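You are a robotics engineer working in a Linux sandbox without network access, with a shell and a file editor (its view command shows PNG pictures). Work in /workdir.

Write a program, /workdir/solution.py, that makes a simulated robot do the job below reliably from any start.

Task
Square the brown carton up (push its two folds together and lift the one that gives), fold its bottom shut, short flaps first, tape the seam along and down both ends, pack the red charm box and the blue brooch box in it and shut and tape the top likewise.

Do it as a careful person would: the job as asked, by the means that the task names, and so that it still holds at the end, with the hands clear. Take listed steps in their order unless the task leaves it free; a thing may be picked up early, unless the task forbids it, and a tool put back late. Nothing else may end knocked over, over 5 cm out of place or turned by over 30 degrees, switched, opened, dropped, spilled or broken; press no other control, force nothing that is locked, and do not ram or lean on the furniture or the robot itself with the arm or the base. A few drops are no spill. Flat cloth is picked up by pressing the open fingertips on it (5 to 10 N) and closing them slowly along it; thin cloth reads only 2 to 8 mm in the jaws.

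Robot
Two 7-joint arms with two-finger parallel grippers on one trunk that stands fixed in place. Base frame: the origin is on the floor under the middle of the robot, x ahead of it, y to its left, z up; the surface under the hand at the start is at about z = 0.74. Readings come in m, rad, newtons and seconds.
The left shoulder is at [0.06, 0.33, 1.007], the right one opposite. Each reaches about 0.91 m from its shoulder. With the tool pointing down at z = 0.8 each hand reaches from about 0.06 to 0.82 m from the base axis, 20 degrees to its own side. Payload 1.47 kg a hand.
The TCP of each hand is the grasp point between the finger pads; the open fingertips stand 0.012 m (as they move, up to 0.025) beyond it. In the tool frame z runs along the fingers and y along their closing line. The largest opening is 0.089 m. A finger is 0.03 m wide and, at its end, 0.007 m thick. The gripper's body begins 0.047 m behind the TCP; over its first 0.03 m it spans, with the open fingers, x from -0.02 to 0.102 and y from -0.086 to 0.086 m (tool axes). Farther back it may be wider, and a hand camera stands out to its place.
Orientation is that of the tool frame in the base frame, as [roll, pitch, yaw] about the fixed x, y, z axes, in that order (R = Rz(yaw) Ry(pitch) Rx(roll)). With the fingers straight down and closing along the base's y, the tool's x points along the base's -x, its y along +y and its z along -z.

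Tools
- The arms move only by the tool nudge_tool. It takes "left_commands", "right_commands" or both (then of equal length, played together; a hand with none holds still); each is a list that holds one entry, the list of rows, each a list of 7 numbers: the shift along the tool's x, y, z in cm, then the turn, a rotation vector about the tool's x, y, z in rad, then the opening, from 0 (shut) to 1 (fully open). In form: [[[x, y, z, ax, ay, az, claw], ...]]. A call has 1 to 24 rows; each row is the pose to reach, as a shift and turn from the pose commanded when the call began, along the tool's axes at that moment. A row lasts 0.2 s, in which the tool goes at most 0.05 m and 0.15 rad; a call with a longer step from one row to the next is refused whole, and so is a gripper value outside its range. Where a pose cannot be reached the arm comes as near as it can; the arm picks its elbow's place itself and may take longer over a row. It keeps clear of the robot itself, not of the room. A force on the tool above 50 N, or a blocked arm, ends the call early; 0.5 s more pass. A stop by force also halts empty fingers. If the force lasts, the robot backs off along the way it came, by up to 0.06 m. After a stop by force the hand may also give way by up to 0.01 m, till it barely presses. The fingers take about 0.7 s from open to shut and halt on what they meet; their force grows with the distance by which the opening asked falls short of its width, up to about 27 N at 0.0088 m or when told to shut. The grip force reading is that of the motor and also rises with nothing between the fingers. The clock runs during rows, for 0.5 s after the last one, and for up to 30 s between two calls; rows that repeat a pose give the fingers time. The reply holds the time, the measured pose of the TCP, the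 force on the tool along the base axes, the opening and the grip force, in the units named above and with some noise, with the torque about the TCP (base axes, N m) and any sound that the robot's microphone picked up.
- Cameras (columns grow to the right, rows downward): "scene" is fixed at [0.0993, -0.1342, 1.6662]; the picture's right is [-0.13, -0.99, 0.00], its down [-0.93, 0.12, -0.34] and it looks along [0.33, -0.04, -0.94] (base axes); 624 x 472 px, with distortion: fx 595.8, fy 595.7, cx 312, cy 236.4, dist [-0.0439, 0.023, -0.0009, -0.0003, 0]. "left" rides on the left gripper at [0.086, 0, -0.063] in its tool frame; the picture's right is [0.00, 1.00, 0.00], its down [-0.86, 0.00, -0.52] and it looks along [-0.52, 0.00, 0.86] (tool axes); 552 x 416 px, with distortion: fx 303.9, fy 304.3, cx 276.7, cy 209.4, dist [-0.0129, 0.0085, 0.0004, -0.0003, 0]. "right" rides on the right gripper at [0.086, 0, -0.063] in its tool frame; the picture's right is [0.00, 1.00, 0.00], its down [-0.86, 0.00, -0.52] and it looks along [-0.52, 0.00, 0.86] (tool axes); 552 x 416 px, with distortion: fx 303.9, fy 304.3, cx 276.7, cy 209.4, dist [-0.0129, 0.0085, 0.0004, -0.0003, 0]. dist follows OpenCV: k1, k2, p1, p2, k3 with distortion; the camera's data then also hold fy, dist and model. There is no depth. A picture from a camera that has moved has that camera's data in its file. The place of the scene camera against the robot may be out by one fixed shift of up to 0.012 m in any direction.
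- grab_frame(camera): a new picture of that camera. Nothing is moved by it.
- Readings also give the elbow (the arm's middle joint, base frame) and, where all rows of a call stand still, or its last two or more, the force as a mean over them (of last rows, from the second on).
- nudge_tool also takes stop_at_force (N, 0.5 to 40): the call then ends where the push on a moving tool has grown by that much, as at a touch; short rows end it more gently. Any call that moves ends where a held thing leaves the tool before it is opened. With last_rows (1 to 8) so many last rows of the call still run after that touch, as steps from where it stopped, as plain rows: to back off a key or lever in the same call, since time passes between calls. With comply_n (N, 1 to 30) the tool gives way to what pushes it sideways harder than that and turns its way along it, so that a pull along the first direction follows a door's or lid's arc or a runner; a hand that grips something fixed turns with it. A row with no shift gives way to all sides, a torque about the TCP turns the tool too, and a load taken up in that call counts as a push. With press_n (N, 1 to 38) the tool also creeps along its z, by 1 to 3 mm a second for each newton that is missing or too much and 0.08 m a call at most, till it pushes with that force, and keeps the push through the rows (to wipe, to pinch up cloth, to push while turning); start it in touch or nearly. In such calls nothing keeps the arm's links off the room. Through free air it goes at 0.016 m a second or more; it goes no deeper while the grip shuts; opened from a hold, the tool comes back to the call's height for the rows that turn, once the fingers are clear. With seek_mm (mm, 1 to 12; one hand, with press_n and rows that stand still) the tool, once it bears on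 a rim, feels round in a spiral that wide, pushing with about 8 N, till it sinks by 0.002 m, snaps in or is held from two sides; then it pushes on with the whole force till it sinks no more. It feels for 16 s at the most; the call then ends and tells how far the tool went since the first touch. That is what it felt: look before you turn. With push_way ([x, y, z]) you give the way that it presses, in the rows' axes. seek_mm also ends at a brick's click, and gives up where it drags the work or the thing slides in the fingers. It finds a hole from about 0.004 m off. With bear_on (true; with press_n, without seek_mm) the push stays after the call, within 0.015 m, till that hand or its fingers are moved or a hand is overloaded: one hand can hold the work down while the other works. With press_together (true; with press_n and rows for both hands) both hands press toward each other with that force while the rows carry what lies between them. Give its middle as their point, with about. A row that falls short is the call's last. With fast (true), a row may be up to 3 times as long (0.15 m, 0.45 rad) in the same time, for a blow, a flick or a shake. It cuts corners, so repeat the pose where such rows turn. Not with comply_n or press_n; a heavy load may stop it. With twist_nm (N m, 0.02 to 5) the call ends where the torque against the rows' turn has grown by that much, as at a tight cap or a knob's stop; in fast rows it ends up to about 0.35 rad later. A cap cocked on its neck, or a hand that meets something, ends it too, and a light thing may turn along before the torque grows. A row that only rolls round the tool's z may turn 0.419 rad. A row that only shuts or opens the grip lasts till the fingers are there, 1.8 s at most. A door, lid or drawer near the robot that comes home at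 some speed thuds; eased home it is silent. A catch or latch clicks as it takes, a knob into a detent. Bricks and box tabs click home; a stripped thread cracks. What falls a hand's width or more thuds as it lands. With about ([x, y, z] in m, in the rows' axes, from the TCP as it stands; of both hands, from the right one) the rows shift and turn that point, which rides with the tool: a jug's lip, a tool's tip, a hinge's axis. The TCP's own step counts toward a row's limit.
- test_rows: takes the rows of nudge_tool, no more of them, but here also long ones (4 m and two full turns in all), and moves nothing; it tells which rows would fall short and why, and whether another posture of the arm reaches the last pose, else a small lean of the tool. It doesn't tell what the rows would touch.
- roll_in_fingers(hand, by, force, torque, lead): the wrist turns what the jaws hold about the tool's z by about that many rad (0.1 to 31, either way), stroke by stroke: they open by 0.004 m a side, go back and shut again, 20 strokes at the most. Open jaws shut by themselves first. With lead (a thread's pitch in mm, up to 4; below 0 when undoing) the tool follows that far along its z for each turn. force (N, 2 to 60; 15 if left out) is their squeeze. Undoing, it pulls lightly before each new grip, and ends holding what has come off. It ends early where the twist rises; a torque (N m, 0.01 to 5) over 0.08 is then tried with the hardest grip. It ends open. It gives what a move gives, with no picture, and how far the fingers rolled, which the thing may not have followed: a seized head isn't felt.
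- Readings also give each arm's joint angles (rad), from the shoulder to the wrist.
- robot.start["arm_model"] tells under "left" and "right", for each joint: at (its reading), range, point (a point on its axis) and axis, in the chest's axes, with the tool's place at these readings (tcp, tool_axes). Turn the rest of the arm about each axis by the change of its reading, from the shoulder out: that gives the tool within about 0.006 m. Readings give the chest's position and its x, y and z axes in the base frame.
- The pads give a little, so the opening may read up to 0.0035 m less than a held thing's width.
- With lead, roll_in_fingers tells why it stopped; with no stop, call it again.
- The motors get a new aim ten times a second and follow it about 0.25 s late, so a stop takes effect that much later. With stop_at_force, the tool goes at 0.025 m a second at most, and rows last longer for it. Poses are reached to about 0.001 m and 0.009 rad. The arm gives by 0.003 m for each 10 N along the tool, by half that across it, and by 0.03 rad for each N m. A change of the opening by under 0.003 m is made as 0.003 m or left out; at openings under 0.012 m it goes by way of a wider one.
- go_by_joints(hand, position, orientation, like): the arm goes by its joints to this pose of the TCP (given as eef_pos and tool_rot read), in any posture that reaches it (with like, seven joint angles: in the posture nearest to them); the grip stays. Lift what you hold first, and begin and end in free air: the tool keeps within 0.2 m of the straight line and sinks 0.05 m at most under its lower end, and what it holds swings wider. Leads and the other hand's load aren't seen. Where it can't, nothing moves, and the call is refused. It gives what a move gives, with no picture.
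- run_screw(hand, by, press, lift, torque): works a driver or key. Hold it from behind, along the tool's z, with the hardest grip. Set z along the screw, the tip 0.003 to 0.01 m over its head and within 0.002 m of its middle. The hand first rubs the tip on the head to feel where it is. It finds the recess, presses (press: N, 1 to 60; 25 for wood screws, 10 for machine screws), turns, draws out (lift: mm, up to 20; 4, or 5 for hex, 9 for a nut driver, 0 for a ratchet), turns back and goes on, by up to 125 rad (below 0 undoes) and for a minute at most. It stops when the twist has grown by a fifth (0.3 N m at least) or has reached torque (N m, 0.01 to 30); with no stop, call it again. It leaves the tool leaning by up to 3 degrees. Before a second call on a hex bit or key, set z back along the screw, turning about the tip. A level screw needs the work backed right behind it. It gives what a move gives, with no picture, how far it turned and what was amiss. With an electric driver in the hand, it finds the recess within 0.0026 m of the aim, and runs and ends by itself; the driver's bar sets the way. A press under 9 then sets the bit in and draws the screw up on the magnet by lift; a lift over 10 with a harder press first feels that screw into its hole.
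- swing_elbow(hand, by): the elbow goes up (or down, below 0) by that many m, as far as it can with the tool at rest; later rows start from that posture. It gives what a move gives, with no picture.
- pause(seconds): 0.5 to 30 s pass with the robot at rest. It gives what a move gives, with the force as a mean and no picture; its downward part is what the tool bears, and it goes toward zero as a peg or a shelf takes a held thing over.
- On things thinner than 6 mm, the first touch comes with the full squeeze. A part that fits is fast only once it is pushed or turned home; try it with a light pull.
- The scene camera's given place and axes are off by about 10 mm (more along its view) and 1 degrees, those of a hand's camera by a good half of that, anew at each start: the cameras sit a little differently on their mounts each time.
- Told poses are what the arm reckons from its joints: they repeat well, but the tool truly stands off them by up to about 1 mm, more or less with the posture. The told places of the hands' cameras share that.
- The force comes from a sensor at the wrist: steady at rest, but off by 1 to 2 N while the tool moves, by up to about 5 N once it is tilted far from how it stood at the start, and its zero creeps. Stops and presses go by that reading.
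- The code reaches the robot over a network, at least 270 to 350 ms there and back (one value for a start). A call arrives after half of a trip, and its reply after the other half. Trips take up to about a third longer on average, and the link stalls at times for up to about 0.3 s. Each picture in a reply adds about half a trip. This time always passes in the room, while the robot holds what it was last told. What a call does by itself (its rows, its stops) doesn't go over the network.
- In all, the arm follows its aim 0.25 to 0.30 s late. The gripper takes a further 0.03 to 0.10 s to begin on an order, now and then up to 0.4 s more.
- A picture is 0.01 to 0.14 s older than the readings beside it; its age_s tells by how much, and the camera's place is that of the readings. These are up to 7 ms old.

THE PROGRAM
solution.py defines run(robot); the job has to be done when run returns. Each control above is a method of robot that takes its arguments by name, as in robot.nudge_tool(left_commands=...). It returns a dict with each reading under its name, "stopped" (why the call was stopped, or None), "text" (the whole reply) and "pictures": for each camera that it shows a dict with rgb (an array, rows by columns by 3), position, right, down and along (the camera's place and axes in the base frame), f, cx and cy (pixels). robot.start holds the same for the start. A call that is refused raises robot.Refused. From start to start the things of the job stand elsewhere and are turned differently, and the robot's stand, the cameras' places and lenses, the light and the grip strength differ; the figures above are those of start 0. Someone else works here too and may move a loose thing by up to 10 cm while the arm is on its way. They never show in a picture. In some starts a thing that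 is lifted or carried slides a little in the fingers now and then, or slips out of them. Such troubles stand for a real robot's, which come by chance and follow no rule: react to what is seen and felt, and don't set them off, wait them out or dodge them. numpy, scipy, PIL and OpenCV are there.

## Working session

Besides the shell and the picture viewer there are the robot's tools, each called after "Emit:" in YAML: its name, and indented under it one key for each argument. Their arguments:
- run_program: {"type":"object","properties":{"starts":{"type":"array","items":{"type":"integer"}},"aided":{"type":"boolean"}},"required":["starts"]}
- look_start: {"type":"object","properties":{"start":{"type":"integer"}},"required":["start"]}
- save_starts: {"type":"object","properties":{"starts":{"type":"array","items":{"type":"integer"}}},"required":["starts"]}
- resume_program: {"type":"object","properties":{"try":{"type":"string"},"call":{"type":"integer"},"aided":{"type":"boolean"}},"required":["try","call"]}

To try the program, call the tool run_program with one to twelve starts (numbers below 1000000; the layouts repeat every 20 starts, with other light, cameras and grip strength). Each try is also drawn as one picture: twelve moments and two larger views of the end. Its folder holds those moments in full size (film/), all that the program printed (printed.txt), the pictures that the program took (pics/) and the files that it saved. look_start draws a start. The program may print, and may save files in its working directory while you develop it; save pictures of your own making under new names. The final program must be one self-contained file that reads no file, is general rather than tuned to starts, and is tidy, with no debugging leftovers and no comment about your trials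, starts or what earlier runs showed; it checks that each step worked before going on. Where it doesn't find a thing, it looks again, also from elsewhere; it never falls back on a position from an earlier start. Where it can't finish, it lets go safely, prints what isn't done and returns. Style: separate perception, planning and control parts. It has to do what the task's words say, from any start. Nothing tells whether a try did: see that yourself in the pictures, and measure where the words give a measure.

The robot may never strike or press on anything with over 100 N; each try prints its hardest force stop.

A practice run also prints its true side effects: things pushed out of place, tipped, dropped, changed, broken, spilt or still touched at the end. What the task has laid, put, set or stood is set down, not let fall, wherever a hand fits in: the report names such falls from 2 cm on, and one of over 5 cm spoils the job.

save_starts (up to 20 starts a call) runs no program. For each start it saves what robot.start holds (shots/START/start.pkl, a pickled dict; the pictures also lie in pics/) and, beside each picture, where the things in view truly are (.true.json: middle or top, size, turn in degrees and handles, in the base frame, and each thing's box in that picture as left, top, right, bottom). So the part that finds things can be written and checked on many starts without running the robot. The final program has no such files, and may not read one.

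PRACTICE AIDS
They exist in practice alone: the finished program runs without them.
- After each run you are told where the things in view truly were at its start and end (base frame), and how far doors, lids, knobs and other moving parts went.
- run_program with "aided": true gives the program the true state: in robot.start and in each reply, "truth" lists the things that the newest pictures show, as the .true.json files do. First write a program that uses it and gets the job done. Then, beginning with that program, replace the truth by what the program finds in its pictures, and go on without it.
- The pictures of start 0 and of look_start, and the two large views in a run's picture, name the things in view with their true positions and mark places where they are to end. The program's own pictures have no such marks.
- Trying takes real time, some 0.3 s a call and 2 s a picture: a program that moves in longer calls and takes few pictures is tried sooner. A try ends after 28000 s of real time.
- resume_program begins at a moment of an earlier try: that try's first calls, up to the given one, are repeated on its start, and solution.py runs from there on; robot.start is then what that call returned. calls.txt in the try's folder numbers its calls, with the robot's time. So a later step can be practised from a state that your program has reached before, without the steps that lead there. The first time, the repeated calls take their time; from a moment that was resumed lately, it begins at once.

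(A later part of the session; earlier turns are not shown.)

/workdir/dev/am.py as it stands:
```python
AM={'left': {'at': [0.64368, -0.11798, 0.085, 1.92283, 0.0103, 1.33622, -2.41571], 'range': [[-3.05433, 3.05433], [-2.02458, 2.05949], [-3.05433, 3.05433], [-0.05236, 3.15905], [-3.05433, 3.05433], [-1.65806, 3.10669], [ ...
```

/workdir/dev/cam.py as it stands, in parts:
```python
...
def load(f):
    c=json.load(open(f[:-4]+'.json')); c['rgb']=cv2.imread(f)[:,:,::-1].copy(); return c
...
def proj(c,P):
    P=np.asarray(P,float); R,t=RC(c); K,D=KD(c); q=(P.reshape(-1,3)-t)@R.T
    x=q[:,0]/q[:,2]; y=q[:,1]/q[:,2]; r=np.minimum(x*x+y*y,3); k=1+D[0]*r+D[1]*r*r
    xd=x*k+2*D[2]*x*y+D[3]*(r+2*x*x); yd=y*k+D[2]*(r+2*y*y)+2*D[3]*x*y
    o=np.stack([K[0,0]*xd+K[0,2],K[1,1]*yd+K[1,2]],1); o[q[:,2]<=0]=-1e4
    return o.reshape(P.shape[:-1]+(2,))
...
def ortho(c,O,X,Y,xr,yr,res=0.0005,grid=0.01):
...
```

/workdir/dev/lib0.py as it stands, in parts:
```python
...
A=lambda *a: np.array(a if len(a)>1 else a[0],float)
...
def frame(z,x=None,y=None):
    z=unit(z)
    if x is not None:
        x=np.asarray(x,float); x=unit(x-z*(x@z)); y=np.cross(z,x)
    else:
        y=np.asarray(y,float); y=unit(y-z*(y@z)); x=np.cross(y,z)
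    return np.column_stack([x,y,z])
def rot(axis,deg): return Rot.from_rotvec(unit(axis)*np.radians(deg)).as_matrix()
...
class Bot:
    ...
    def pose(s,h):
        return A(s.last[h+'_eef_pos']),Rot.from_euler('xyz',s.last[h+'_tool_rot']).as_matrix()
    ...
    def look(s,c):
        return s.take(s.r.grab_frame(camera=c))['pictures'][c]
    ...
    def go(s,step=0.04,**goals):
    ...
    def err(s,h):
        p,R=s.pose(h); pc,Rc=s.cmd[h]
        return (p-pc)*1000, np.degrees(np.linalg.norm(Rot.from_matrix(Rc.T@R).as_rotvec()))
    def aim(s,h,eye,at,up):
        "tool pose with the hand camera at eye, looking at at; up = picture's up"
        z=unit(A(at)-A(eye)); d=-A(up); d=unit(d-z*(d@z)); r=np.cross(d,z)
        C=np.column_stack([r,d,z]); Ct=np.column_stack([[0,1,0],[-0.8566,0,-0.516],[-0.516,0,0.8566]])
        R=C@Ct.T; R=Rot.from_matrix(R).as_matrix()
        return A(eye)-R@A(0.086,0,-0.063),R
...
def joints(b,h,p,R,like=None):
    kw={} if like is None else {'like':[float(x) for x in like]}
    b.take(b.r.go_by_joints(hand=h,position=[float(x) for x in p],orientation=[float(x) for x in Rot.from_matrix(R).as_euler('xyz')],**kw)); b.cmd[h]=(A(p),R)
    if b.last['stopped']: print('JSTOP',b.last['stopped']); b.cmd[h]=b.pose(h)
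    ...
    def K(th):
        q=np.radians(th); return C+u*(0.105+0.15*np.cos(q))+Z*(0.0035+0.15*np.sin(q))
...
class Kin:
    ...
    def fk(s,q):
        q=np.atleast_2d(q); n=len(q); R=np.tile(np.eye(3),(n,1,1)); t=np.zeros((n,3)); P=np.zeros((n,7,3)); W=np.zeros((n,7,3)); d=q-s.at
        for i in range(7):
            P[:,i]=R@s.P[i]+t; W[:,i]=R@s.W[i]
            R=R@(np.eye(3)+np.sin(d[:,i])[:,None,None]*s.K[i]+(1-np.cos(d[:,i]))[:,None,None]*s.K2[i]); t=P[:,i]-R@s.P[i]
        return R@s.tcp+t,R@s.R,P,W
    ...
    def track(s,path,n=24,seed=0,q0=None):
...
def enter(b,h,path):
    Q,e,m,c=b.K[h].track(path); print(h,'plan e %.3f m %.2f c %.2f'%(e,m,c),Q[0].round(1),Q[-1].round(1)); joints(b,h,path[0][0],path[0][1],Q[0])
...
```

View /workdir/view/a.png

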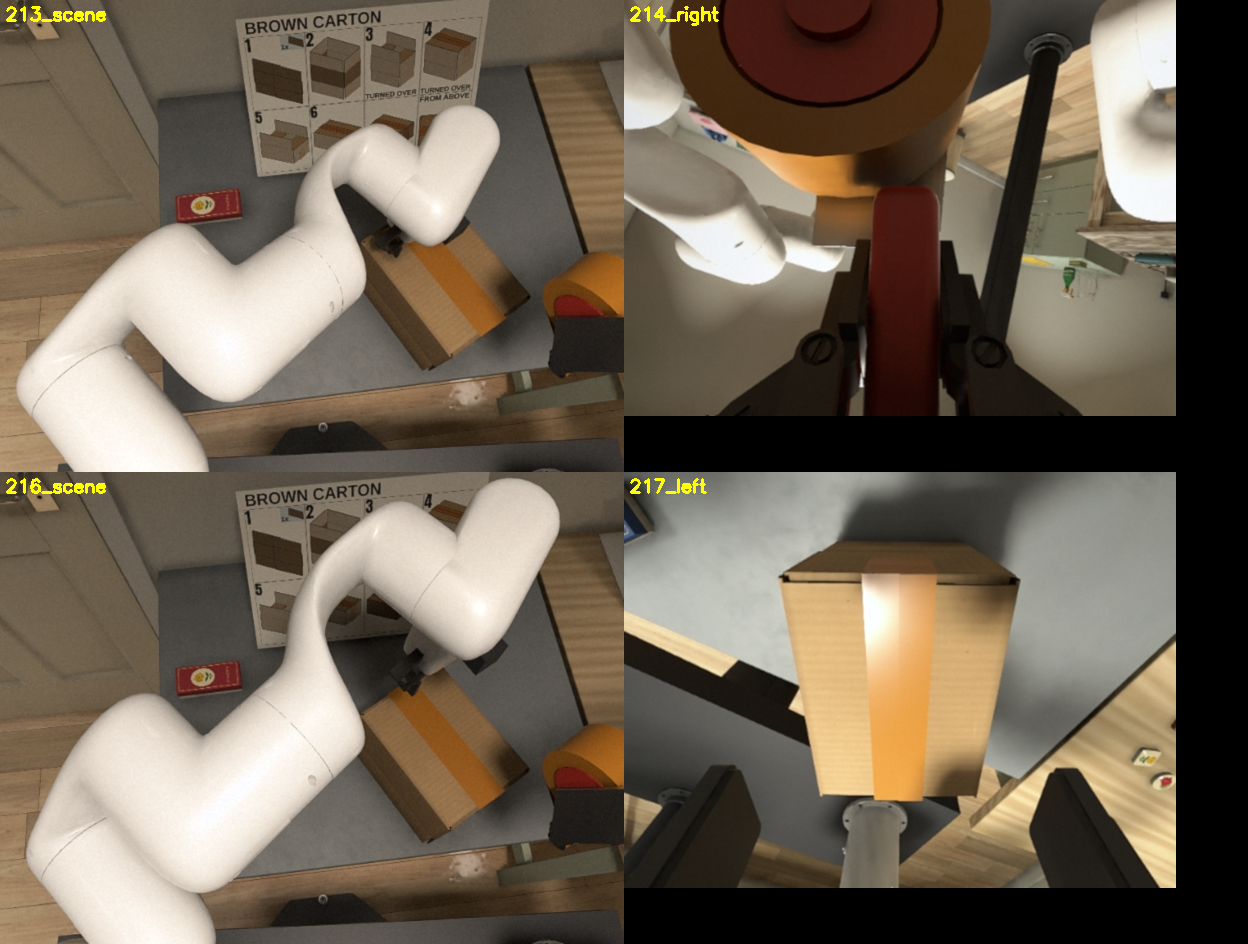

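View /workdir/runs/026_start6/film.png

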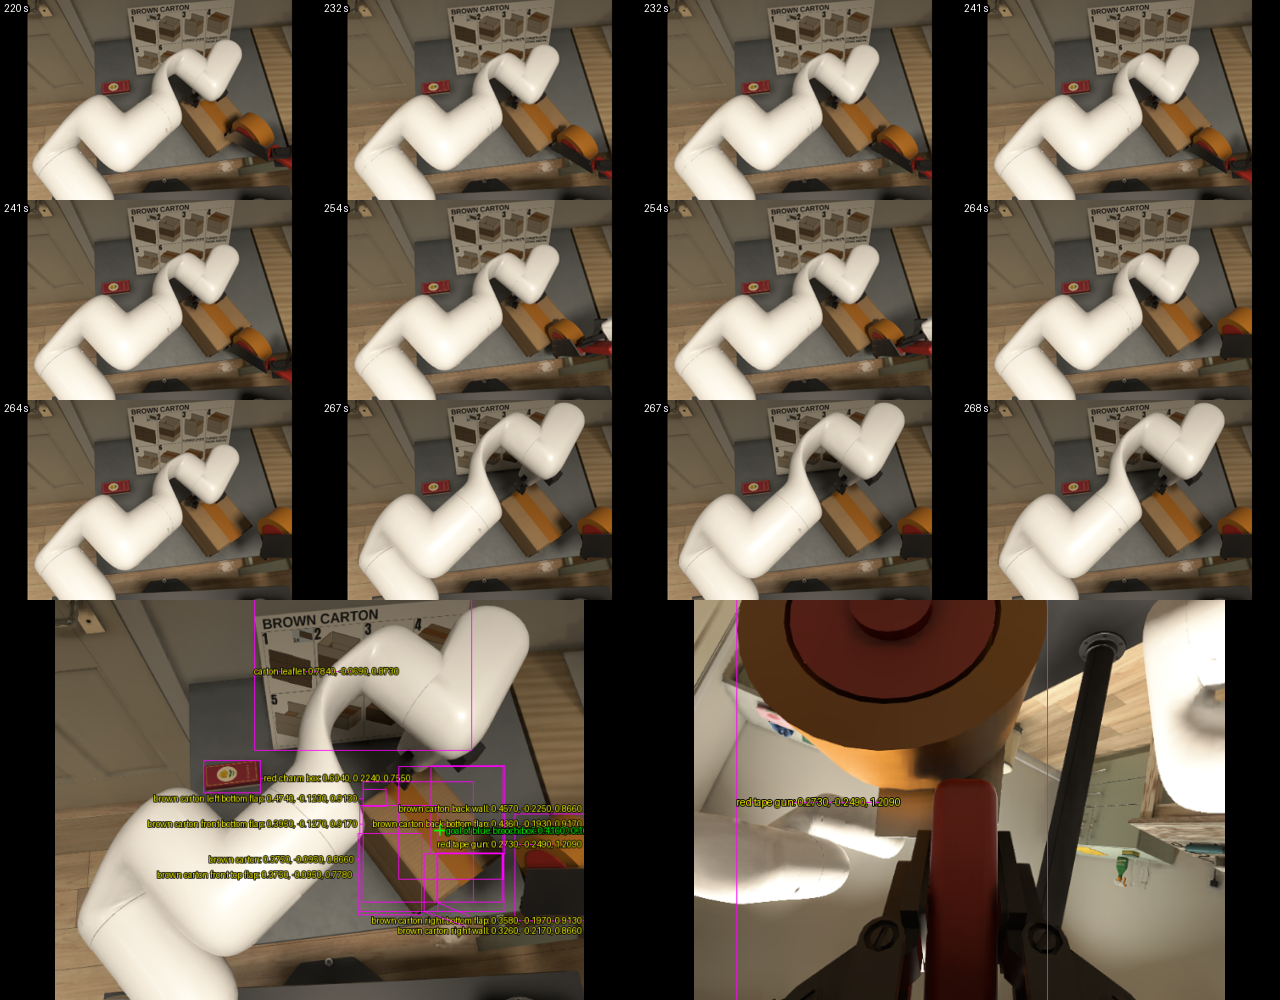

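```bash
cd /workdir
cat dev/cam.py | head -60; cat dev/am.py | cut -c1-1500; cat > dev/e25.py <<'EOF'
def run(robot):
    b=Bot(robot); b.K={h:Kin(AM[h]) for h in AM}
    P=A(0.36,0.10,1.08)
    for yaw,g in ((0,0.62),(90,0.62),(90,1.0),(90,0.0),(180,0.62)):
        R=rot(Z,yaw)@frame([0,0,-1],x=[1,0,0])
        if yaw==0:
            enter(b,'left',[(P,R)])
            p,Rr=b.aim('right',P+A(0,-0.26,0.09),P+A(0,0,0.09),Z); enter(b,'right',[(p,Rr)])
        b.go(left=(P,R,g)); b.go(left=(P,R,g)); b.go(left=(P,R,g))
        pic=b.look('right'); pickle.dump((pic,b.pose('left'),b.last['left_opening'],b.last['left_joint angles']),open('g_%d_%d.pkl'%(yaw,g*100),'wb'))
EOF
cat dev/lib0.py dev/am.py dev/e25.py > solution.py
```

```text
import numpy as np, cv2, json
def load(f):
    c=json.load(open(f[:-4]+'.json')); c['rgb']=cv2.imread(f)[:,:,::-1].copy(); return c
def KD(c):
    return np.array([[c['f'],0,c['cx']],[0,c.get('fy',c['f']),c['cy']],[0,0,1.]]),np.array(c.get('dist',[0]*5),float)
def RC(c):
    R=np.array([c['right'],c['down'],c['along']],float); U,_,V=np.linalg.svd(R); return U@V,np.array(c['position'],float)
def proj(c,P):
    P=np.asarray(P,float); R,t=RC(c); K,D=KD(c); q=(P.reshape(-1,3)-t)@R.T
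    x=q[:,0]/q[:,2]; y=q[:,1]/q[:,2]; r=np.minimum(x*x+y*y,3); k=1+D[0]*r+D[1]*r*r
    xd=x*k+2*D[2]*x*y+D[3]*(r+2*x*x); yd=y*k+D[2]*(r+2*y*y)+2*D[3]*x*y
    o=np.stack([K[0,0]*xd+K[0,2],K[1,1]*yd+K[1,2]],1); o[q[:,2]<=0]=-1e4
    return o.reshape(P.shape[:-1]+(2,))
def ray(c,px):
    R,t=RC(c); K,D=KD(c); n=cv2.undistortPoints(np.array(px,float).reshape(-1,1,2),K,D).reshape(-1,2)
    d=np.c_[n,np.ones(len(n))]@R; return t,d/np.linalg.norm(d,axis=1)[:,None]
def onz(c,px,z):
    t,d=ray(c,px); return t+d*((z-t[2])/d[:,2])[:,None]
def tri(obs):
    M=np.zeros((3,3)); b=np.zeros(3)
    for c,px in obs:
        t,d=ray(c,[px]); N=np.eye(3)-np.outer(d[0],d[0]); M+=N; b+=N@t
    P=np.linalg.solve(M,b); return P,[float(np.linalg.norm(proj(c,P)-px).round(1)) for c,px in obs]
def ortho(c,O,X,Y,xr,yr,res=0.0005,grid=0.01):
    xs=np.arange(xr[0],xr[1],res); ys=np.arange(yr[1],yr[0],-res)
    P=np.asarray(O)+xs[None,:,None]*np.asarray(X)+ys[:,None,None]*np.asarray(Y)
    m=proj(c,P).astype(np.float32); im=cv2.remap(c['rgb'][:,:,::-1].copy(),m[...,0],m[...,1],cv2.INTER_CUBIC)
    if grid:
        o=im.copy()
        for k in range(int(np.ceil(xr[0]/grid)),int(xr[1]/grid)+1):
            i=int(round((k*grid-xr[0])/res)); cv2.line(o,(i,0),(i,9999),(0,255,0) if k%5==0 else (255,255,0),1)
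            if k%2==0: cv2.putText(im,str(round(k*grid*1000)),(i+2,12),0,0.4,(0,255,255),1)
        for k in range(int(np.ceil(yr[0]/grid)),int(yr[1]/grid)+1):
            i=int(round((yr[1]-k*grid)/res)); cv2.line(o,(0,i),(9999,i),(0,255,0) if k%5==0 else (255,255,0),1)
            if k%2==0: cv2.putText(im,str(round(k*grid*1000)),(2,i-2),0,0.4,(0,255,255),1)
        im=cv2.addWeighted(im,0.75,o,0.25,0)
    return im
AM={'left': {'at': [0.64368, -0.11798, 0.085, 1.92283, 0.0103, 1.33622, -2.41571], 'range': [[-3.05433, 3.05433], [-2.02458, 2.05949], [-3.05433, 3.05433], [-0.05236, 3.15905], [-3.05433, 3.05433], [-1.65806, 3.10669], [-3.05433, 3.05433]], 'point': [[0.06, 0.33, 0.0], [0.06, 0.33, 0.0], [0.0324, 0.3507, 0.291], [0.0713, 0.3159, 0.2971], [0.3334, 0.0823, 0.2929], [0.3334, 0.0823, 0.2929], [0.3903, 0.0319, 0.1959]], 'axis': [[0.0, 0.0, -1.0], [0.6001, 0.7999, 0.0], [0.0941, -0.0706, -0.9931], [0.6654, 0.7464, 0.01], [-0.7275, 0.6455, 0.2323], [0.6637, 0.748, 0.0], [-0.0001, 0.0, 1.0]], 'slides': [False, False, False, False, False, False, False], 'tcp': [0.3903, 0.0319, 0.0461], 'tool_axes': [[-1.0, -0.0001, -0.0001], [-0.0001, 1.0, 0.0], [0.0001, 0.0, -1.0]]}, 'right': {'at': [-1.27304, -0.25761, 0.83846, 2.16142, 0.20822, 1.16169, 2.60682], 'range': [[-3.05433, 3.05433], [-2.02458, 2.05949], [-3.05433, 3.05433], [-0.05236, 3.15905], [-3.05433, 3.05433], [-1.65806, 3.10669], [-3.05433, 3.05433]], 'point': [[0.06, -0.33, 0.0], [0.06, -0.33, 0.0], [0.0381, -0.2586, 0.2833], [0.0854, -0.2796, 0.2923], [0.3899, -0.4414, 0.2259], [0.3899, -0.4414, 0.2259], [0.4554, -0.4802, 0.1289]], 'axis': [[0.0, 0.0, 1.0], [0.956, 0.2934, 0.0], [-0.0747, 0.2435, 0.967], [0.4282, 0.8836, -0.1894], [0.7896, -0.4678, -0.3971], [0.5098, 0.8603, 0.0003], [0.0008, -0.0002, -1.0]], 'slides':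 [False, False, False, False, False, False, False], 'tcp': [0.4555, -0.4802, -0.0209], 'tool_axes': [[-1.0, 0.000
```

Emit:
run_program:
  starts: [6]
  aided: true

```text
start 6: the program crashed; ended at 5 s after 2 calls; force stops 0; side effects: none; picture: runs/027_start6/film.png
truly, at the start (base frame, m): brown carton middle [0.494, -0.018, 0.742], turned -98.0 degrees; red charm box middle [0.604, 0.224, 0.755], turned 6.0 degrees; brown carton inside top [0.45, -0.012, 0.818], turned -98.0 degrees; blue brooch box middle [0.35, 0.183, 0.757], turned -128.0 degrees; brown carton back wall middle [0.474, -0.167, 0.751], turned to 178.0 degrees (shut 90.0, open 0.0); brown carton back bottom flap middle [0.386, -0.155, 0.751], turned to 0.0 degrees (shut 90.0, open 0.0); brown carton back top flap middle [0.562, -0.178, 0.751], turned to 0.0 degrees (shut 90.0, open 0.0); brown carton front bottom flap middle [0.406, -0.006, 0.742], turned to 0.0 degrees (shut 90.0, open 0.0); brown carton left wall middle [0.498, 0.012, 0.748], turned to 2.0 degrees (shut 90.0, open 0.0); brown carton left bottom flap middle [0.414, 0.023, 0.748], turned to 0.0 degrees (shut 90.0, open 0.0); brown carton front top flap middle [0.582, -0.03, 0.742], turned to 0.0 degrees (shut 90.0, open 0.0); red tape gun middle [0.499, -0.37, 0.769], turned 9.0 degrees; brown carton left top flap middle [0.582, 0.0, 0.748], turned to 0.0 degrees (shut 90.0, open 0.0); carton leaflet middle [0.784, -0.069, 0.873], turned -86.0 degrees
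truly, at the end (base frame, m): brown carton middle [0.494, -0.018, 0.742], turned -98.0 degrees; red charm box middle [0.604, 0.224, 0.755], turned 6.0 degrees; brown carton inside top [0.45, -0.012, 0.818], turned -98.0 degrees; blue brooch box middle [0.35, 0.183, 0.757], turned -128.0 degrees; brown carton back wall middle [0.474, -0.167, 0.751], turned to 178.0 degrees (shut 90.0, open 0.0); brown carton back bottom flap middle [0.386, -0.155, 0.751], turned to 0.0 degrees (shut 90.0, open 0.0); brown carton back top flap middle [0.562, -0.178, 0.751], turned to 0.0 degrees (shut 90.0, open 0.0); brown carton front bottom flap middle [0.406, -0.006, 0.742], turned to 0.0 degrees (shut 90.0, open 0.0); brown carton left wall middle [0.498, 0.012, 0.748], turned to 2.0 degrees (shut 90.0, open 0.0); brown carton left bottom flap middle [0.414, 0.023, 0.748], turned to 0.0 degrees (shut 90.0, open 0.0); brown carton front top flap middle [0.582, -0.03, 0.742], turned to 0.0 degrees (shut 90.0, open 0.0); red tape gun middle [0.499, -0.37, 0.769], turned 9.0 degrees; brown carton left top flap middle [0.582, 0.0, 0.748], turned to 0.0 degrees (shut 90.0, open 0.0); carton leaflet middle [0.784, -0.069, 0.873], turned -86.0 degrees
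truly, parts that move: brown carton back wall turns from 90 (shut) to 0 (open) degrees: 178 at the start, 178 to 178 on the way, 178 at the end; brown carton back bottom flap turns from 90 (shut) to 0 (open) degrees: 0 at the start, 0 to 0 on the way, 0 at the end; brown carton back top flap turns from 90 (shut) to 0 (open) degrees: 0 at the start, 0 to 0 on the way, 0 at the end; brown carton front bottom flap turns from 90 (shut) to 0 (open) degrees: 0 at the start, 0 to 0 on the way, 0 at the end; brown carton left wall turns from 90 (shut) to 0 (open) degrees: 2 at the start, 2 to 2 on the way, 2 at the end; brown carton left bottom flap turns from 90 (shut) to 0 (open) degrees: 0 at the start, 0 to 0 on the way, 0 at the end; brown carton front top flap turns from 90 (shut) to 0 (open) degrees: 0 at the start, 0 to 0 on the way, 0 at the end; brown carton left top flap turns from 90 (shut) to 0 (open) degrees: 0 at the start, 0 to 0 on the way, 0 at the end
left plan e 0.000 m 1.10 c 0.28 [ 0.5 -0.3  0.2  2.1  0.1  1.4  0.6] [ 0.5 -0.3  0.2  2.1  0.1  1.4  0.6]
right plan e 0.000 m 0.43 c 0.92 [ 0.1 -0.1 -0.   2.7  2.   2.  -2.5] [ 0.1 -0.1 -0.   2.7  2.   2.  -2.5]
Traceback (most recent call last):
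  File "solution.py", line 264, in run
    p,Rr=b.aim('right',P+A(0,-0.26,0.09),P+A(0,0,0.09),Z); enter(b,'right',[(p,Rr)])
                                                           ~~~~~^^^^^^^^^^^^^^^^^^^^
  File "solution.py", line 212, in enter
    Q,e,m,c=b.K[h].track(path); print(h,'plan e %.3f m %.2f c %.2f'%(e,m,c),Q[0].round(1),Q[-1].round(1)); joints(b,h,path[0][0],path[0][1],Q[0])
                                                                                                           ~~~~~~^^^^^^^^^^^^^^^^^^^^^^^^^^^^^^^^
  File "solution.py", line 95, in joints
    b.take(b.r.go_by_joints(hand=h,position=[float(x) for x in p],orientation=[float(x) for x in Rot.from_matrix(R).as_euler('xyz')],**kw)); b.cmd[h]=(A(p),R)
           ~~~~~~~~~~~~~~~~^^^^^^^^^^^^^^^^^^^^^^^^^^^^^^^^^^^^^^^^^^^^^^^^^^^^^^^^^^^^^^^^^^^^^^^^^^^^^^^^^^^^^^^^^^^^^^^^^^^^^^^^^^^^^^^
Refused: it found no way there; nothing moved
```

```bash
cd /workdir; cat > dev/e25.py <<'EOF'
def run(robot):
    b=Bot(robot); b.K={h:Kin(AM[h]) for h in AM}
    P=A(0.42,0.16,1.02)
    for yaw,g in ((0,0.62),(90,0.62),(90,1.0),(90,0.0),(180,0.62)):
        R=rot(Z,yaw)@frame([0,0,-1],x=[1,0,0])
        if yaw==0:
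            enter(b,'left',[(P,R)])
            for d in (0.26,0.3,0.35):
                p,Rr=b.aim('right',P+A(0,-d,0.09),P+A(0,0,0.09),Z)
                try: enter(b,'right',[(p,Rr)]); break
                except robot.Refused as e: print(d,e)
        b.go(left=(P,R,g)); b.go(left=(P,R,g)); b.go(left=(P,R,g))
        pic=b.look('right'); pickle.dump((pic,b.pose('left'),b.last['left_opening'],b.last['left_joint angles']),open('g_%d_%d.pkl'%(yaw,g*100),'wb'))
EOF
cat dev/lib0.py dev/am.py dev/e25.py > solution.py
```

```text
(no output)
```

Emit:
run_program:
  starts: [6]

```text
start 6: the program ran to its end; ended at 30 s after 24 calls; force stops 0; side effects: none; picture: runs/028_start6/film.png
truly, at the start (base frame, m): brown carton middle [0.494, -0.018, 0.742], turned -98.0 degrees; red charm box middle [0.604, 0.224, 0.755], turned 6.0 degrees; brown carton inside top [0.45, -0.012, 0.818], turned -98.0 degrees; blue brooch box middle [0.35, 0.183, 0.757], turned -128.0 degrees; brown carton back wall middle [0.474, -0.167, 0.751], turned to 178.0 degrees (shut 90.0, open 0.0); brown carton back bottom flap middle [0.386, -0.155, 0.751], turned to 0.0 degrees (shut 90.0, open 0.0); brown carton back top flap middle [0.562, -0.178, 0.751], turned to 0.0 degrees (shut 90.0, open 0.0); brown carton front bottom flap middle [0.406, -0.006, 0.742], turned to 0.0 degrees (shut 90.0, open 0.0); brown carton left wall middle [0.498, 0.012, 0.748], turned to 2.0 degrees (shut 90.0, open 0.0); brown carton left bottom flap middle [0.414, 0.023, 0.748], turned to 0.0 degrees (shut 90.0, open 0.0); brown carton front top flap middle [0.582, -0.03, 0.742], turned to 0.0 degrees (shut 90.0, open 0.0); red tape gun middle [0.499, -0.37, 0.769], turned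 9.0 degrees; brown carton left top flap middle [0.582, 0.0, 0.748], turned to 0.0 degrees (shut 90.0, open 0.0); carton leaflet middle [0.784, -0.069, 0.873], turned -86.0 degrees
truly, at the end (base frame, m): brown carton middle [0.494, -0.018, 0.742], turned -98.0 degrees; red charm box middle [0.604, 0.224, 0.755], turned 6.0 degrees; brown carton inside top [0.45, -0.012, 0.818], turned -98.0 degrees; blue brooch box middle [0.35, 0.183, 0.757], turned -128.0 degrees; brown carton back wall middle [0.474, -0.167, 0.751], turned to 178.0 degrees (shut 90.0, open 0.0); brown carton back bottom flap middle [0.386, -0.155, 0.751], turned to 0.0 degrees (shut 90.0, open 0.0); brown carton back top flap middle [0.562, -0.178, 0.751], turned to 0.0 degrees (shut 90.0, open 0.0); brown carton front bottom flap middle [0.406, -0.006, 0.742], turned to 0.0 degrees (shut 90.0, open 0.0); brown carton left wall middle [0.498, 0.012, 0.748], turned to 2.0 degrees (shut 90.0, open 0.0); brown carton left bottom flap middle [0.414, 0.023, 0.748], turned to 0.0 degrees (shut 90.0, open 0.0); brown carton front top flap middle [0.582, -0.03, 0.742], turned to 0.0 degrees (shut 90.0, open 0.0); red tape gun middle [0.499, -0.37, 0.769], turned 9.0 degrees; brown carton left top flap middle [0.582, 0.0, 0.748], turned to 0.0 degrees (shut 90.0, open 0.0); carton leaflet middle [0.784, -0.069, 0.873], turned -86.0 degrees
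truly, parts that move: brown carton back wall turns from 90 (shut) to 0 (open) degrees: 178 at the start, 178 to 178 on the way, 178 at the end; brown carton back bottom flap turns from 90 (shut) to 0 (open) degrees: 0 at the start, 0 to 0 on the way, 0 at the end; brown carton back top flap turns from 90 (shut) to 0 (open) degrees: 0 at the start, 0 to 0 on the way, 0 at the end; brown carton front bottom flap turns from 90 (shut) to 0 (open) degrees: 0 at the start, 0 to 0 on the way, 0 at the end; brown carton left wall turns from 90 (shut) to 0 (open) degrees: 2 at the start, 2 to 2 on the way, 2 at the end; brown carton left bottom flap turns from 90 (shut) to 0 (open) degrees: 0 at the start, 0 to 0 on the way, 0 at the end; brown carton front top flap turns from 90 (shut) to 0 (open) degrees: 0 at the start, 0 to 0 on the way, 0 at the end; brown carton left top flap turns from 90 (shut) to 0 (open) degrees: 0 at the start, 0 to 0 on the way, 0 at the end
left plan e 0.000 m 0.99 c 0.20 [ 0.4 -0.3  0.   2.2  0.   1.2  0.4] [ 0.4 -0.3  0.   2.2  0.   1.2  0.4]
right plan e 0.000 m 0.37 c 1.16 [ 0.3  0.2 -0.   2.5  2.   2.  -2.7] [ 0.3  0.2 -0.   2.5  2.   2.  -2.7]
0.26 it found no way there; nothing moved
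right plan e 0.000 m 0.38 c 1.11 [ 0.2  0.2 -0.1  2.5  1.9  2.  -2.7] [ 0.2  0.2 -0.1  2.5  1.9  2.  -2.7]
0.3 it found no way there; nothing moved
right plan e 0.000 m 0.39 c 1.03 [-0.   0.2 -0.   2.5  1.8  2.1 -2.7] [-0.   0.2 -0.   2.5  1.8  2.1 -2.7]
0.35 it found no way there; nothing moved
```

```bash
cd /workdir; cat > dev/e25.py <<'EOF'
def jhop(b,h,q1,step=0.5):
    q0=A(b.last[h+'_joint angles']); n=int(np.ceil(np.abs(q1-q0).max()/step))
    for t in np.arange(1,n+1)/n:
        q=q0+(q1-q0)*t; p,R,_,_=b.K[h].fk(q); t0=b.last['clock']
        try: joints(b,h,p[0],R[0],q); print(t,p[0],'dq',np.abs(A(b.last[h+'_joint angles'])-q).max().round(3),'dt %.1f'%(b.last['clock']-t0),b.err(h))
        except b.r.Refused as e: print(t,p[0],e)
def run(robot):
    b=Bot(robot); b.K={h:Kin(robot.start['arm_model'][h]) for h in AM}
    P=A(0.42,0.16,1.12)
    for yaw,g in ((0,0.62),(90,0.62),(90,1.0),(90,0.0),(135,0.62)):
        R=rot(Z,yaw)@frame([0,0,-1],x=[1,0,0])
        if yaw==0:
            enter(b,'left',[(P,R)])
            p,Rr=b.aim('right',P+A(0,-0.27,0.09),P+A(0,0,0.09),Z); Q,e,m,c=b.K['right'].track([(p,Rr)]); print(Q,e); jhop(b,'right',Q[0],1.0)
        b.go(left=(P,R,g)); b.go(left=(P,R,g)); b.go(left=(P,R,g))
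        pic=b.look('right'); pickle.dump((pic,b.pose('left'),b.last['left_opening'],b.last['left_joint angles']),open('g_%d_%d.pkl'%(yaw,g*100),'wb'))
EOF
cat dev/lib0.py dev/am.py dev/e25.py > solution.py
```

```text
(no output)
```

Emit:
run_program:
  starts: [6]

```text
start 6: the program ran to its end; ended at 33 s after 24 calls; force stops 0; side effects: none; picture: runs/029_start6/film.png
truly, at the start (base frame, m): brown carton middle [0.494, -0.018, 0.742], turned -98.0 degrees; red charm box middle [0.604, 0.224, 0.755], turned 6.0 degrees; brown carton inside top [0.45, -0.012, 0.818], turned -98.0 degrees; blue brooch box middle [0.35, 0.183, 0.757], turned -128.0 degrees; brown carton back wall middle [0.474, -0.167, 0.751], turned to 178.0 degrees (shut 90.0, open 0.0); brown carton back bottom flap middle [0.386, -0.155, 0.751], turned to 0.0 degrees (shut 90.0, open 0.0); brown carton back top flap middle [0.562, -0.178, 0.751], turned to 0.0 degrees (shut 90.0, open 0.0); brown carton front bottom flap middle [0.406, -0.006, 0.742], turned to 0.0 degrees (shut 90.0, open 0.0); brown carton left wall middle [0.498, 0.012, 0.748], turned to 2.0 degrees (shut 90.0, open 0.0); brown carton left bottom flap middle [0.414, 0.023, 0.748], turned to 0.0 degrees (shut 90.0, open 0.0); brown carton front top flap middle [0.582, -0.03, 0.742], turned to 0.0 degrees (shut 90.0, open 0.0); red tape gun middle [0.499, -0.37, 0.769], turned 9.0 degrees; brown carton left top flap middle [0.582, 0.0, 0.748], turned to 0.0 degrees (shut 90.0, open 0.0); carton leaflet middle [0.784, -0.069, 0.873], turned -86.0 degrees
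truly, at the end (base frame, m): brown carton middle [0.494, -0.018, 0.742], turned -98.0 degrees; red charm box middle [0.604, 0.224, 0.755], turned 6.0 degrees; brown carton inside top [0.45, -0.012, 0.818], turned -98.0 degrees; blue brooch box middle [0.35, 0.183, 0.757], turned -128.0 degrees; brown carton left bottom flap middle [0.414, 0.023, 0.748], turned to 0.0 degrees (shut 90.0, open 0.0); brown carton left wall middle [0.498, 0.012, 0.748], turned to 2.0 degrees (shut 90.0, open 0.0); brown carton front bottom flap middle [0.406, -0.006, 0.742], turned to 0.0 degrees (shut 90.0, open 0.0); brown carton left top flap middle [0.582, 0.0, 0.748], turned to 0.0 degrees (shut 90.0, open 0.0); brown carton back bottom flap middle [0.386, -0.155, 0.751], turned to 0.0 degrees (shut 90.0, open 0.0); brown carton back wall middle [0.474, -0.167, 0.751], turned to 178.0 degrees (shut 90.0, open 0.0)
truly, parts that move: brown carton back wall turns from 90 (shut) to 0 (open) degrees: 178 at the start, 178 to 178 on the way, 178 at the end; brown carton back bottom flap turns from 90 (shut) to 0 (open) degrees: 0 at the start, 0 to 0 on the way, 0 at the end; brown carton back top flap turns from 90 (shut) to 0 (open) degrees: 0 at the start, 0 to 0 on the way, 0 at the end; brown carton front bottom flap turns from 90 (shut) to 0 (open) degrees: 0 at the start, 0 to 0 on the way, 0 at the end; brown carton left wall turns from 90 (shut) to 0 (open) degrees: 2 at the start, 2 to 2 on the way, 2 at the end; brown carton left bottom flap turns from 90 (shut) to 0 (open) degrees: 0 at the start, 0 to 0 on the way, 0 at the end; brown carton front top flap turns from 90 (shut) to 0 (open) degrees: 0 at the start, 0 to 0 on the way, 0 at the end; brown carton left top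 flap turns from 90 (shut) to 0 (open) degrees: 0 at the start, 0 to 0 on the way, 0 at the end
left plan e 0.000 m 1.29 c 0.22 [ 0.4 -0.3  0.   1.9  0.   1.5  0.4] [ 0.4 -0.3  0.   1.9  0.   1.5  0.4]
[[ 0.17   -0.0447  0.0729  2.4831  2.1066  1.8364 -2.4328]] 2.7620764003306307e-16
0.3333333333333333 [ 0.3188 -0.0707  0.9808] dq 0.016 dt 1.9 (array([ 0.285 ,  0.1686, -0.1178]), np.float64(0.31552025391832644))
0.6666666666666666 [0.3099 0.0124 1.0646] dq 0.004 dt 1.9 (array([ 0.5108, -0.1636, -0.9082]), np.float64(0.29998747450413316))
1.0 [ 0.42   -0.0117  1.1688] dq 0.054 dt 2.0 (array([ 0.4   ,  0.0592, -0.2408]), np.float64(0.29737385757220386))
```

```bash
cd /workdir; ls runs/029_start6; cat > /tmp/g.py <<'EOF'
import sys,pickle,numpy as np,cv2
sys.path.insert(0,'/workdir/dev'); import cam
ims=[]
for n,ax in (('0_62',0),('90_62',1),('90_0',1)):
    pic,(p,R),op,q=pickle.load(open('/workdir/runs/029_start6/g_%s.pkl'%n,'rb')); print(op)
    ims.append(cam.ortho(pic,p,R[:,ax],-R[:,2],(-0.12,0.12),(-0.04,0.24),res=0.00045))
cv2.imwrite('/workdir/view/a.png',np.hstack(ims))
EOF
python3 /tmp/g.py
```

```text
calls.txt
film
film.png
g_0_62.pkl
g_135_62.pkl
g_90_0.pkl
g_90_100.pkl
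g_90_62.pkl
pics
printed.txt
solution.py
0.0547
0.0547
0.0
```

View /workdir/view/a.png

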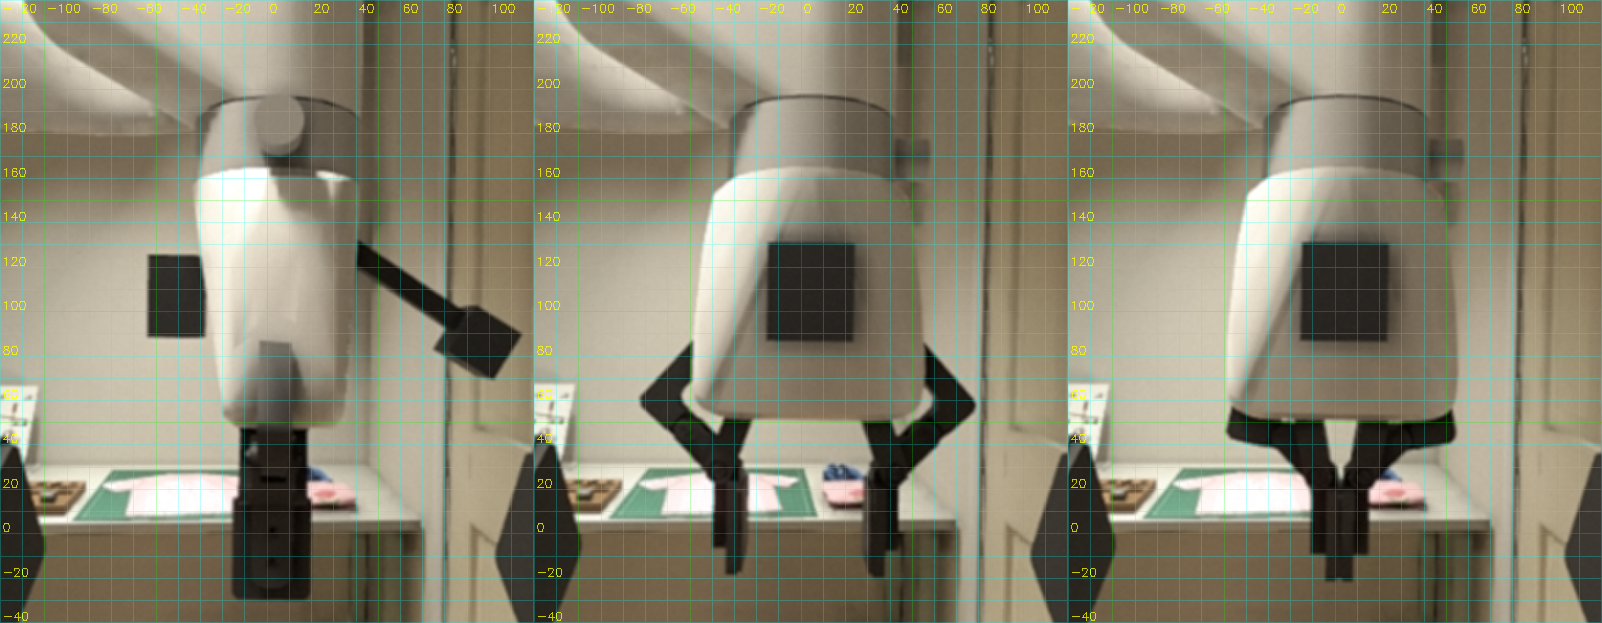

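```bash
cd /workdir
cat > /tmp/pk.py <<'EOF'
import numpy as np,sys
from scipy.spatial.transform import Rotation as Rot
from scipy.optimize import differential_evolution
def seg(a,b,n=6): return [np.array(a)*(1-t)+np.array(b)*t for t in np.linspace(0,1,n)]
def hand(w):
    P=[];F=[]
    k=np.interp(w,[0,55,89],[50,75,86])
    for sy in(-1,1):
        for sx in(-1,1):
            F+=seg((16*sx,sy*(w/2+7),20),(16*sx,sy*(w/2+7),8),3)+seg((16*sx,sy*(w/2+13),8),(16*sx,sy*(w/2+13),-25),4)
            P+=seg((10*sx,sy*(w/2+13),-25),(8*sx,sy*k,-58))
            P+=seg((25*sx,sy*48,-48),(30*sx,sy*38,-155))+seg((36*sx,sy*15,-130),(36*sx,sy*15,-195),4)
        P+=seg((-58,20*sy,-87),(-58,20*sy,-127),8)
        for a in((72,-80),(96,-66),(108,-86),(85,-100)): P.append((a[0],15*sy,a[1]))
    return np.array(P,float),np.array(F,float)
B={'r':(120,52,30),'b':(85,55,34)}
H={n:hand(B[n][1]+5) for n in B}
def place(n,x):
    phi,u,v,th,ro,s=x; L,W,Hh=B[n]
    Rb=Rot.from_euler('xz',[ro,phi],degrees=True).as_matrix()
    R=Rb@Rot.from_euler('y',th,degrees=True).as_matrix()@np.diag([1,-1,-1])
    C=np.array([[a*L/2,b*W/2,c*Hh/2] for a in(-1,1) for b in(-1,1) for c in(-1,1)])@Rb.T
    c=np.array([u,v,-C[:,2].min()]); tcp=c+Rb@np.array([s,0,Hh/2-DEP])-R[:,2]*20
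    P,F=H[n]; P=P@R.T+tcp; F=F@R.T+tcp; Q=np.r_[P,F,C+c]
    sp=np.maximum(0,Q[:,2]-94)*np.tan(np.radians(SP))
    m=np.maximum(np.minimum(105-np.abs(Q[:,0]),75+sp-np.abs(Q[:,1])),Q[:,2]-170)
    mm=min(m[:-8].min(),m[-8:].min()+1)
    return mm,C+c,F,c,Rb
def sep(A,B,axes):
    return max(max((A@a).min()-(B@a).max(),(B@a).min()-(A@a).max()) for a in axes)
def f(x,o):
    m1,C1,F1,c1,R1=place(o[0],x[:6]); m2,C2,F2,c2,R2=place(o[1],x[6:])
    ax=[np.array([np.cos(a),np.sin(a),0]) for a in np.radians([x[0],x[0]+90,x[6],x[6]+90])]
    F2=F2[F2[:,2]<B[o[0]][2]+3]
    d=np.abs((F2-c1)@np.array(ax[:2]).T)-np.array(B[o[0]][:2])/2
    return -min(m1,m2,sep(C1,C2,ax)+1,d.max(1).min()+2 if len(d) else 99)+0.002*np.abs(x[[3,4,9,10]]).sum()
DEP=14
for SP,RO in((0,0.1),(0,12),(35,12)):
  for o in('br','rb'):
    bd=[]
    for n in o: bd+=[(-90,270) if bd else (0,90),(-80,80),(-45,45),(-25,25),(-RO,RO),(-B[n][0]/2+18,B[n][0]/2-18)]
    r=differential_evolution(f,bd,args=(o,),seed=1,maxiter=220,popsize=8,tol=1e-4,polish=False)
    print(SP,RO,o,'%.1f'%-r.fun,r.x.round(0),flush=True)
EOF
time python3 /tmp/pk.py
```

```text
0 0.1 br 2.6 [ 28. -53. -29.  25.  -0.  24. 208.  38.  22.   1.   0.  42.]
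0 0.1 rb 3.4 [ 43.  39.  11. -18.  -0.   0. -33. -52.  26.  20.   0.  17.]
0 12 br 5.5 [ 40.  48.  -8. -25. -10.  20.  33. -35.  14.   3.   9. -11.]
0 12 rb 6.0 [ 39.  36. -10. -24.  -8.  27.  33. -47.  18.   7.  12. -19.]
35 12 br 10.8 [ 67.  50.  11. -14. -12. -16. 103. -38.   0. -19.  12.  16.]
35 12 rb 11.0 [ 58.  40.  -0.  -5.  -2. -16. -35. -44.  17.   1.   3.  18.]
real	0m25.045s
user	0m25.072s
sys	0m0.060s
```

```bash
cd /workdir; cat > /tmp/p.py <<'EOF'
import sys,pickle,numpy as np,json,glob
sys.path.insert(0,'/workdir/dev'); import cam
np.set_printoptions(precision=3,suppress=True,linewidth=200)
c=cam.load('/workdir/runs/026_start6/pics/214_right.png'); print(cam.onz(c,[(423,47)],0.74), c['position'])
f=cam.onz(c,[(423,47)],0.74)[0]
for z in (0.74,0.9,1.1,1.3): print(z,cam.proj(c,[f[0],f[1],z]))
for s in range(20):
    st=pickle.load(open('/workdir/shots/%d/start.pkl'%s,'rb')); p=st['pictures']['scene']
    T={}
    for f in glob.glob('/workdir/shots/%d/pics/*.true.json'%s):
        d=json.load(open(f)); T.update({t['name']:t for t in (d['things'] if isinstance(d,dict) else d)})
    g=lambda n:(np.array(T[n]['centre'][:2]).tolist(),T[n]['yaw']) if n in T else None
    print(s,np.array(p['position']),*[g(n) for n in('brown carton','red charm box','blue brooch box','red tape gun','carton leaflet')])
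print([k for k in st]); print(st['chest position'],st['chest axes'])
EOF
python3 /tmp/p.py
```

```text
[[-0.094 -0.017  0.74 ]] [0.304, -0.3535, 1.2508]
0.74 [423.  47.]
0.9 [410.37 117.68]
1.1 [391.771 221.179]
1.3 [368.997 345.865]
0 [ 0.099 -0.134  1.666] ([0.413, -0.212], -109.0) ([0.511, 0.015], 173.0) ([0.338, -0.003], 3.0) ([0.385, -0.55], 1.0) ([0.668, -0.22], -88.0)
1 [ 0.323 -0.577  1.494] ([0.572, -0.11], -91.0) ([0.637, 0.117], 106.0) ([0.495, 0.1], -98.0) ([0.656, -0.5], 12.0) None
2 [0.064 0.123 1.995] ([0.363, -0.117], -71.0) ([0.615, 0.036], 85.0) ([0.484, 0.072], -131.0) ([0.389, -0.503], -1.0) ([0.713, -0.245], -94.0)
3 [ 0.403 -0.078  1.718] ([0.545, -0.128], -96.0) ([0.623, 0.004], -94.0) ([0.608, 0.129], 67.0) ([0.543, -0.492], -1.0) None
4 [0.327 0.16  1.681] ([0.495, -0.067], 13.0) ([0.659, 0.211], -99.0) ([0.507, 0.159], -141.0) ([0.591, -0.352], 9.0) ([0.861, -0.051], -84.0)
5 [0.24  0.094 1.69 ] ([0.524, 0.029], -59.0) ([0.627, 0.24], 77.0) ([0.431, 0.202], -111.0) ([0.563, -0.372], 6.0) None
6 [0.18  0.066 1.661] ([0.494, -0.018], -98.0) ([0.604, 0.224], 6.0) ([0.35, 0.183], -128.0) ([0.499, -0.37], 9.0) ([0.784, -0.069], -86.0)
7 [ 0.3   -0.13   1.696] ([0.53, -0.108], -94.0) ([0.533, 0.141], 62.0) ([0.403, 0.087], 12.0) None None
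8 [0.253 0.092 1.69 ] ([0.466, -0.007], -120.0) ([0.63, 0.189], -105.0) ([0.429, 0.218], -57.0) ([0.451, -0.38], 4.0) ([0.754, -0.138], -90.0)
9 [ 0.281 -0.12   1.701] ([0.436, -0.104], -100.0) ([0.484, 0.108], -163.0) ([0.372, 0.112], 60.0) ([0.502, -0.469], 12.0) ([0.764, -0.152], -83.0)
10 [ 0.183 -0.065  2.025] ([0.574, -0.146], -86.0) ([0.607, 0.099], -118.0) ([0.48, 0.111], -8.0) ([0.559, -0.473], 6.0) ([0.821, -0.101], -91.0)
11 [0.335 0.021 1.714] ([0.494, 0.012], -84.0) ([0.572, 0.202], -132.0) ([0.422, 0.249], -45.0) ([0.566, -0.346], 11.0) ([0.839, -0.028], -84.0)
12 [ 0.26  -0.083  1.695] ([0.522, -0.129], -114.0) ([0.547, 0.11], 18.0) ([0.37, 0.041], 8.0) ([0.454, -0.466], -1.0) ([0.76, -0.229], -97.0)
13 [ 0.18  -0.061  1.676] ([0.456, -0.121], -80.0) ([0.556, 0.121], 121.0) ([0.359, 0.096], 169.0) ([0.468, -0.461], 3.0) ([0.752, -0.096], -88.0)
14 [ 0.241 -0.067  1.663] ([0.512, -0.006], -107.0) ([0.601, 0.223], -121.0) ([0.453, 0.224], 80.0) ([0.529, -0.354], 7.0) ([0.805, -0.022], -90.0)
15 [0.229 0.058 1.632] ([0.447, -0.182], -95.0) ([0.649, 0.037], -127.0) ([0.405, 0.05], 0.0) ([0.463, -0.548], 4.0) ([0.757, -0.269], -91.0)
16 [ 0.306 -0.007  1.669] ([0.481, -0.127], -79.0) ([0.568, 0.12], -103.0) ([0.411, 0.075], -149.0) ([0.533, -0.453], 5.0) None
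17 [ 0.183 -0.014  1.667] ([0.419, -0.04], -88.0) ([0.576, 0.195], -24.0) ([0.42, 0.144], 123.0) ([0.503, -0.403], 0.0) ([0.8, -0.066], -93.0)
18 [0.324 0.105 1.656] ([0.56, -0.093], -97.0) ([0.704, 0.07], 66.0) ([0.557, 0.104], -14.0) ([0.55, -0.457], -2.0) None
19 [ 0.29  -0.111  1.69 ] ([0.44, -0.206], -83.0) ([0.503, 0.003], 86.0) ([0.375, 0.026], 56.0) ([0.446, -0.53], -1.0) ([0.767, -0.267], -98.0)
['stopped', 'text', 'clock', 'left_eef_pos', 'left_tool_rot', 'left_wrist_force', 'left_moment', 'left_opening', 'left_gripper_force', 'left_joint angles', 'left_elbow', 'right_eef_pos', 'right_tool_rot', 'right_wrist_force', 'right_moment', 'right_opening', 'right_gripper_force', 'right_joint angles', 'right_elbow', 'chest position', 'chest axes', 'pictures', 'arm_model']
[0.0001, -0.0, 1.007] [[1.0, 0.0004, 0.0], [-0.0004, 1.0, 0.0], [0.0, 0.0, 1.0]]
```

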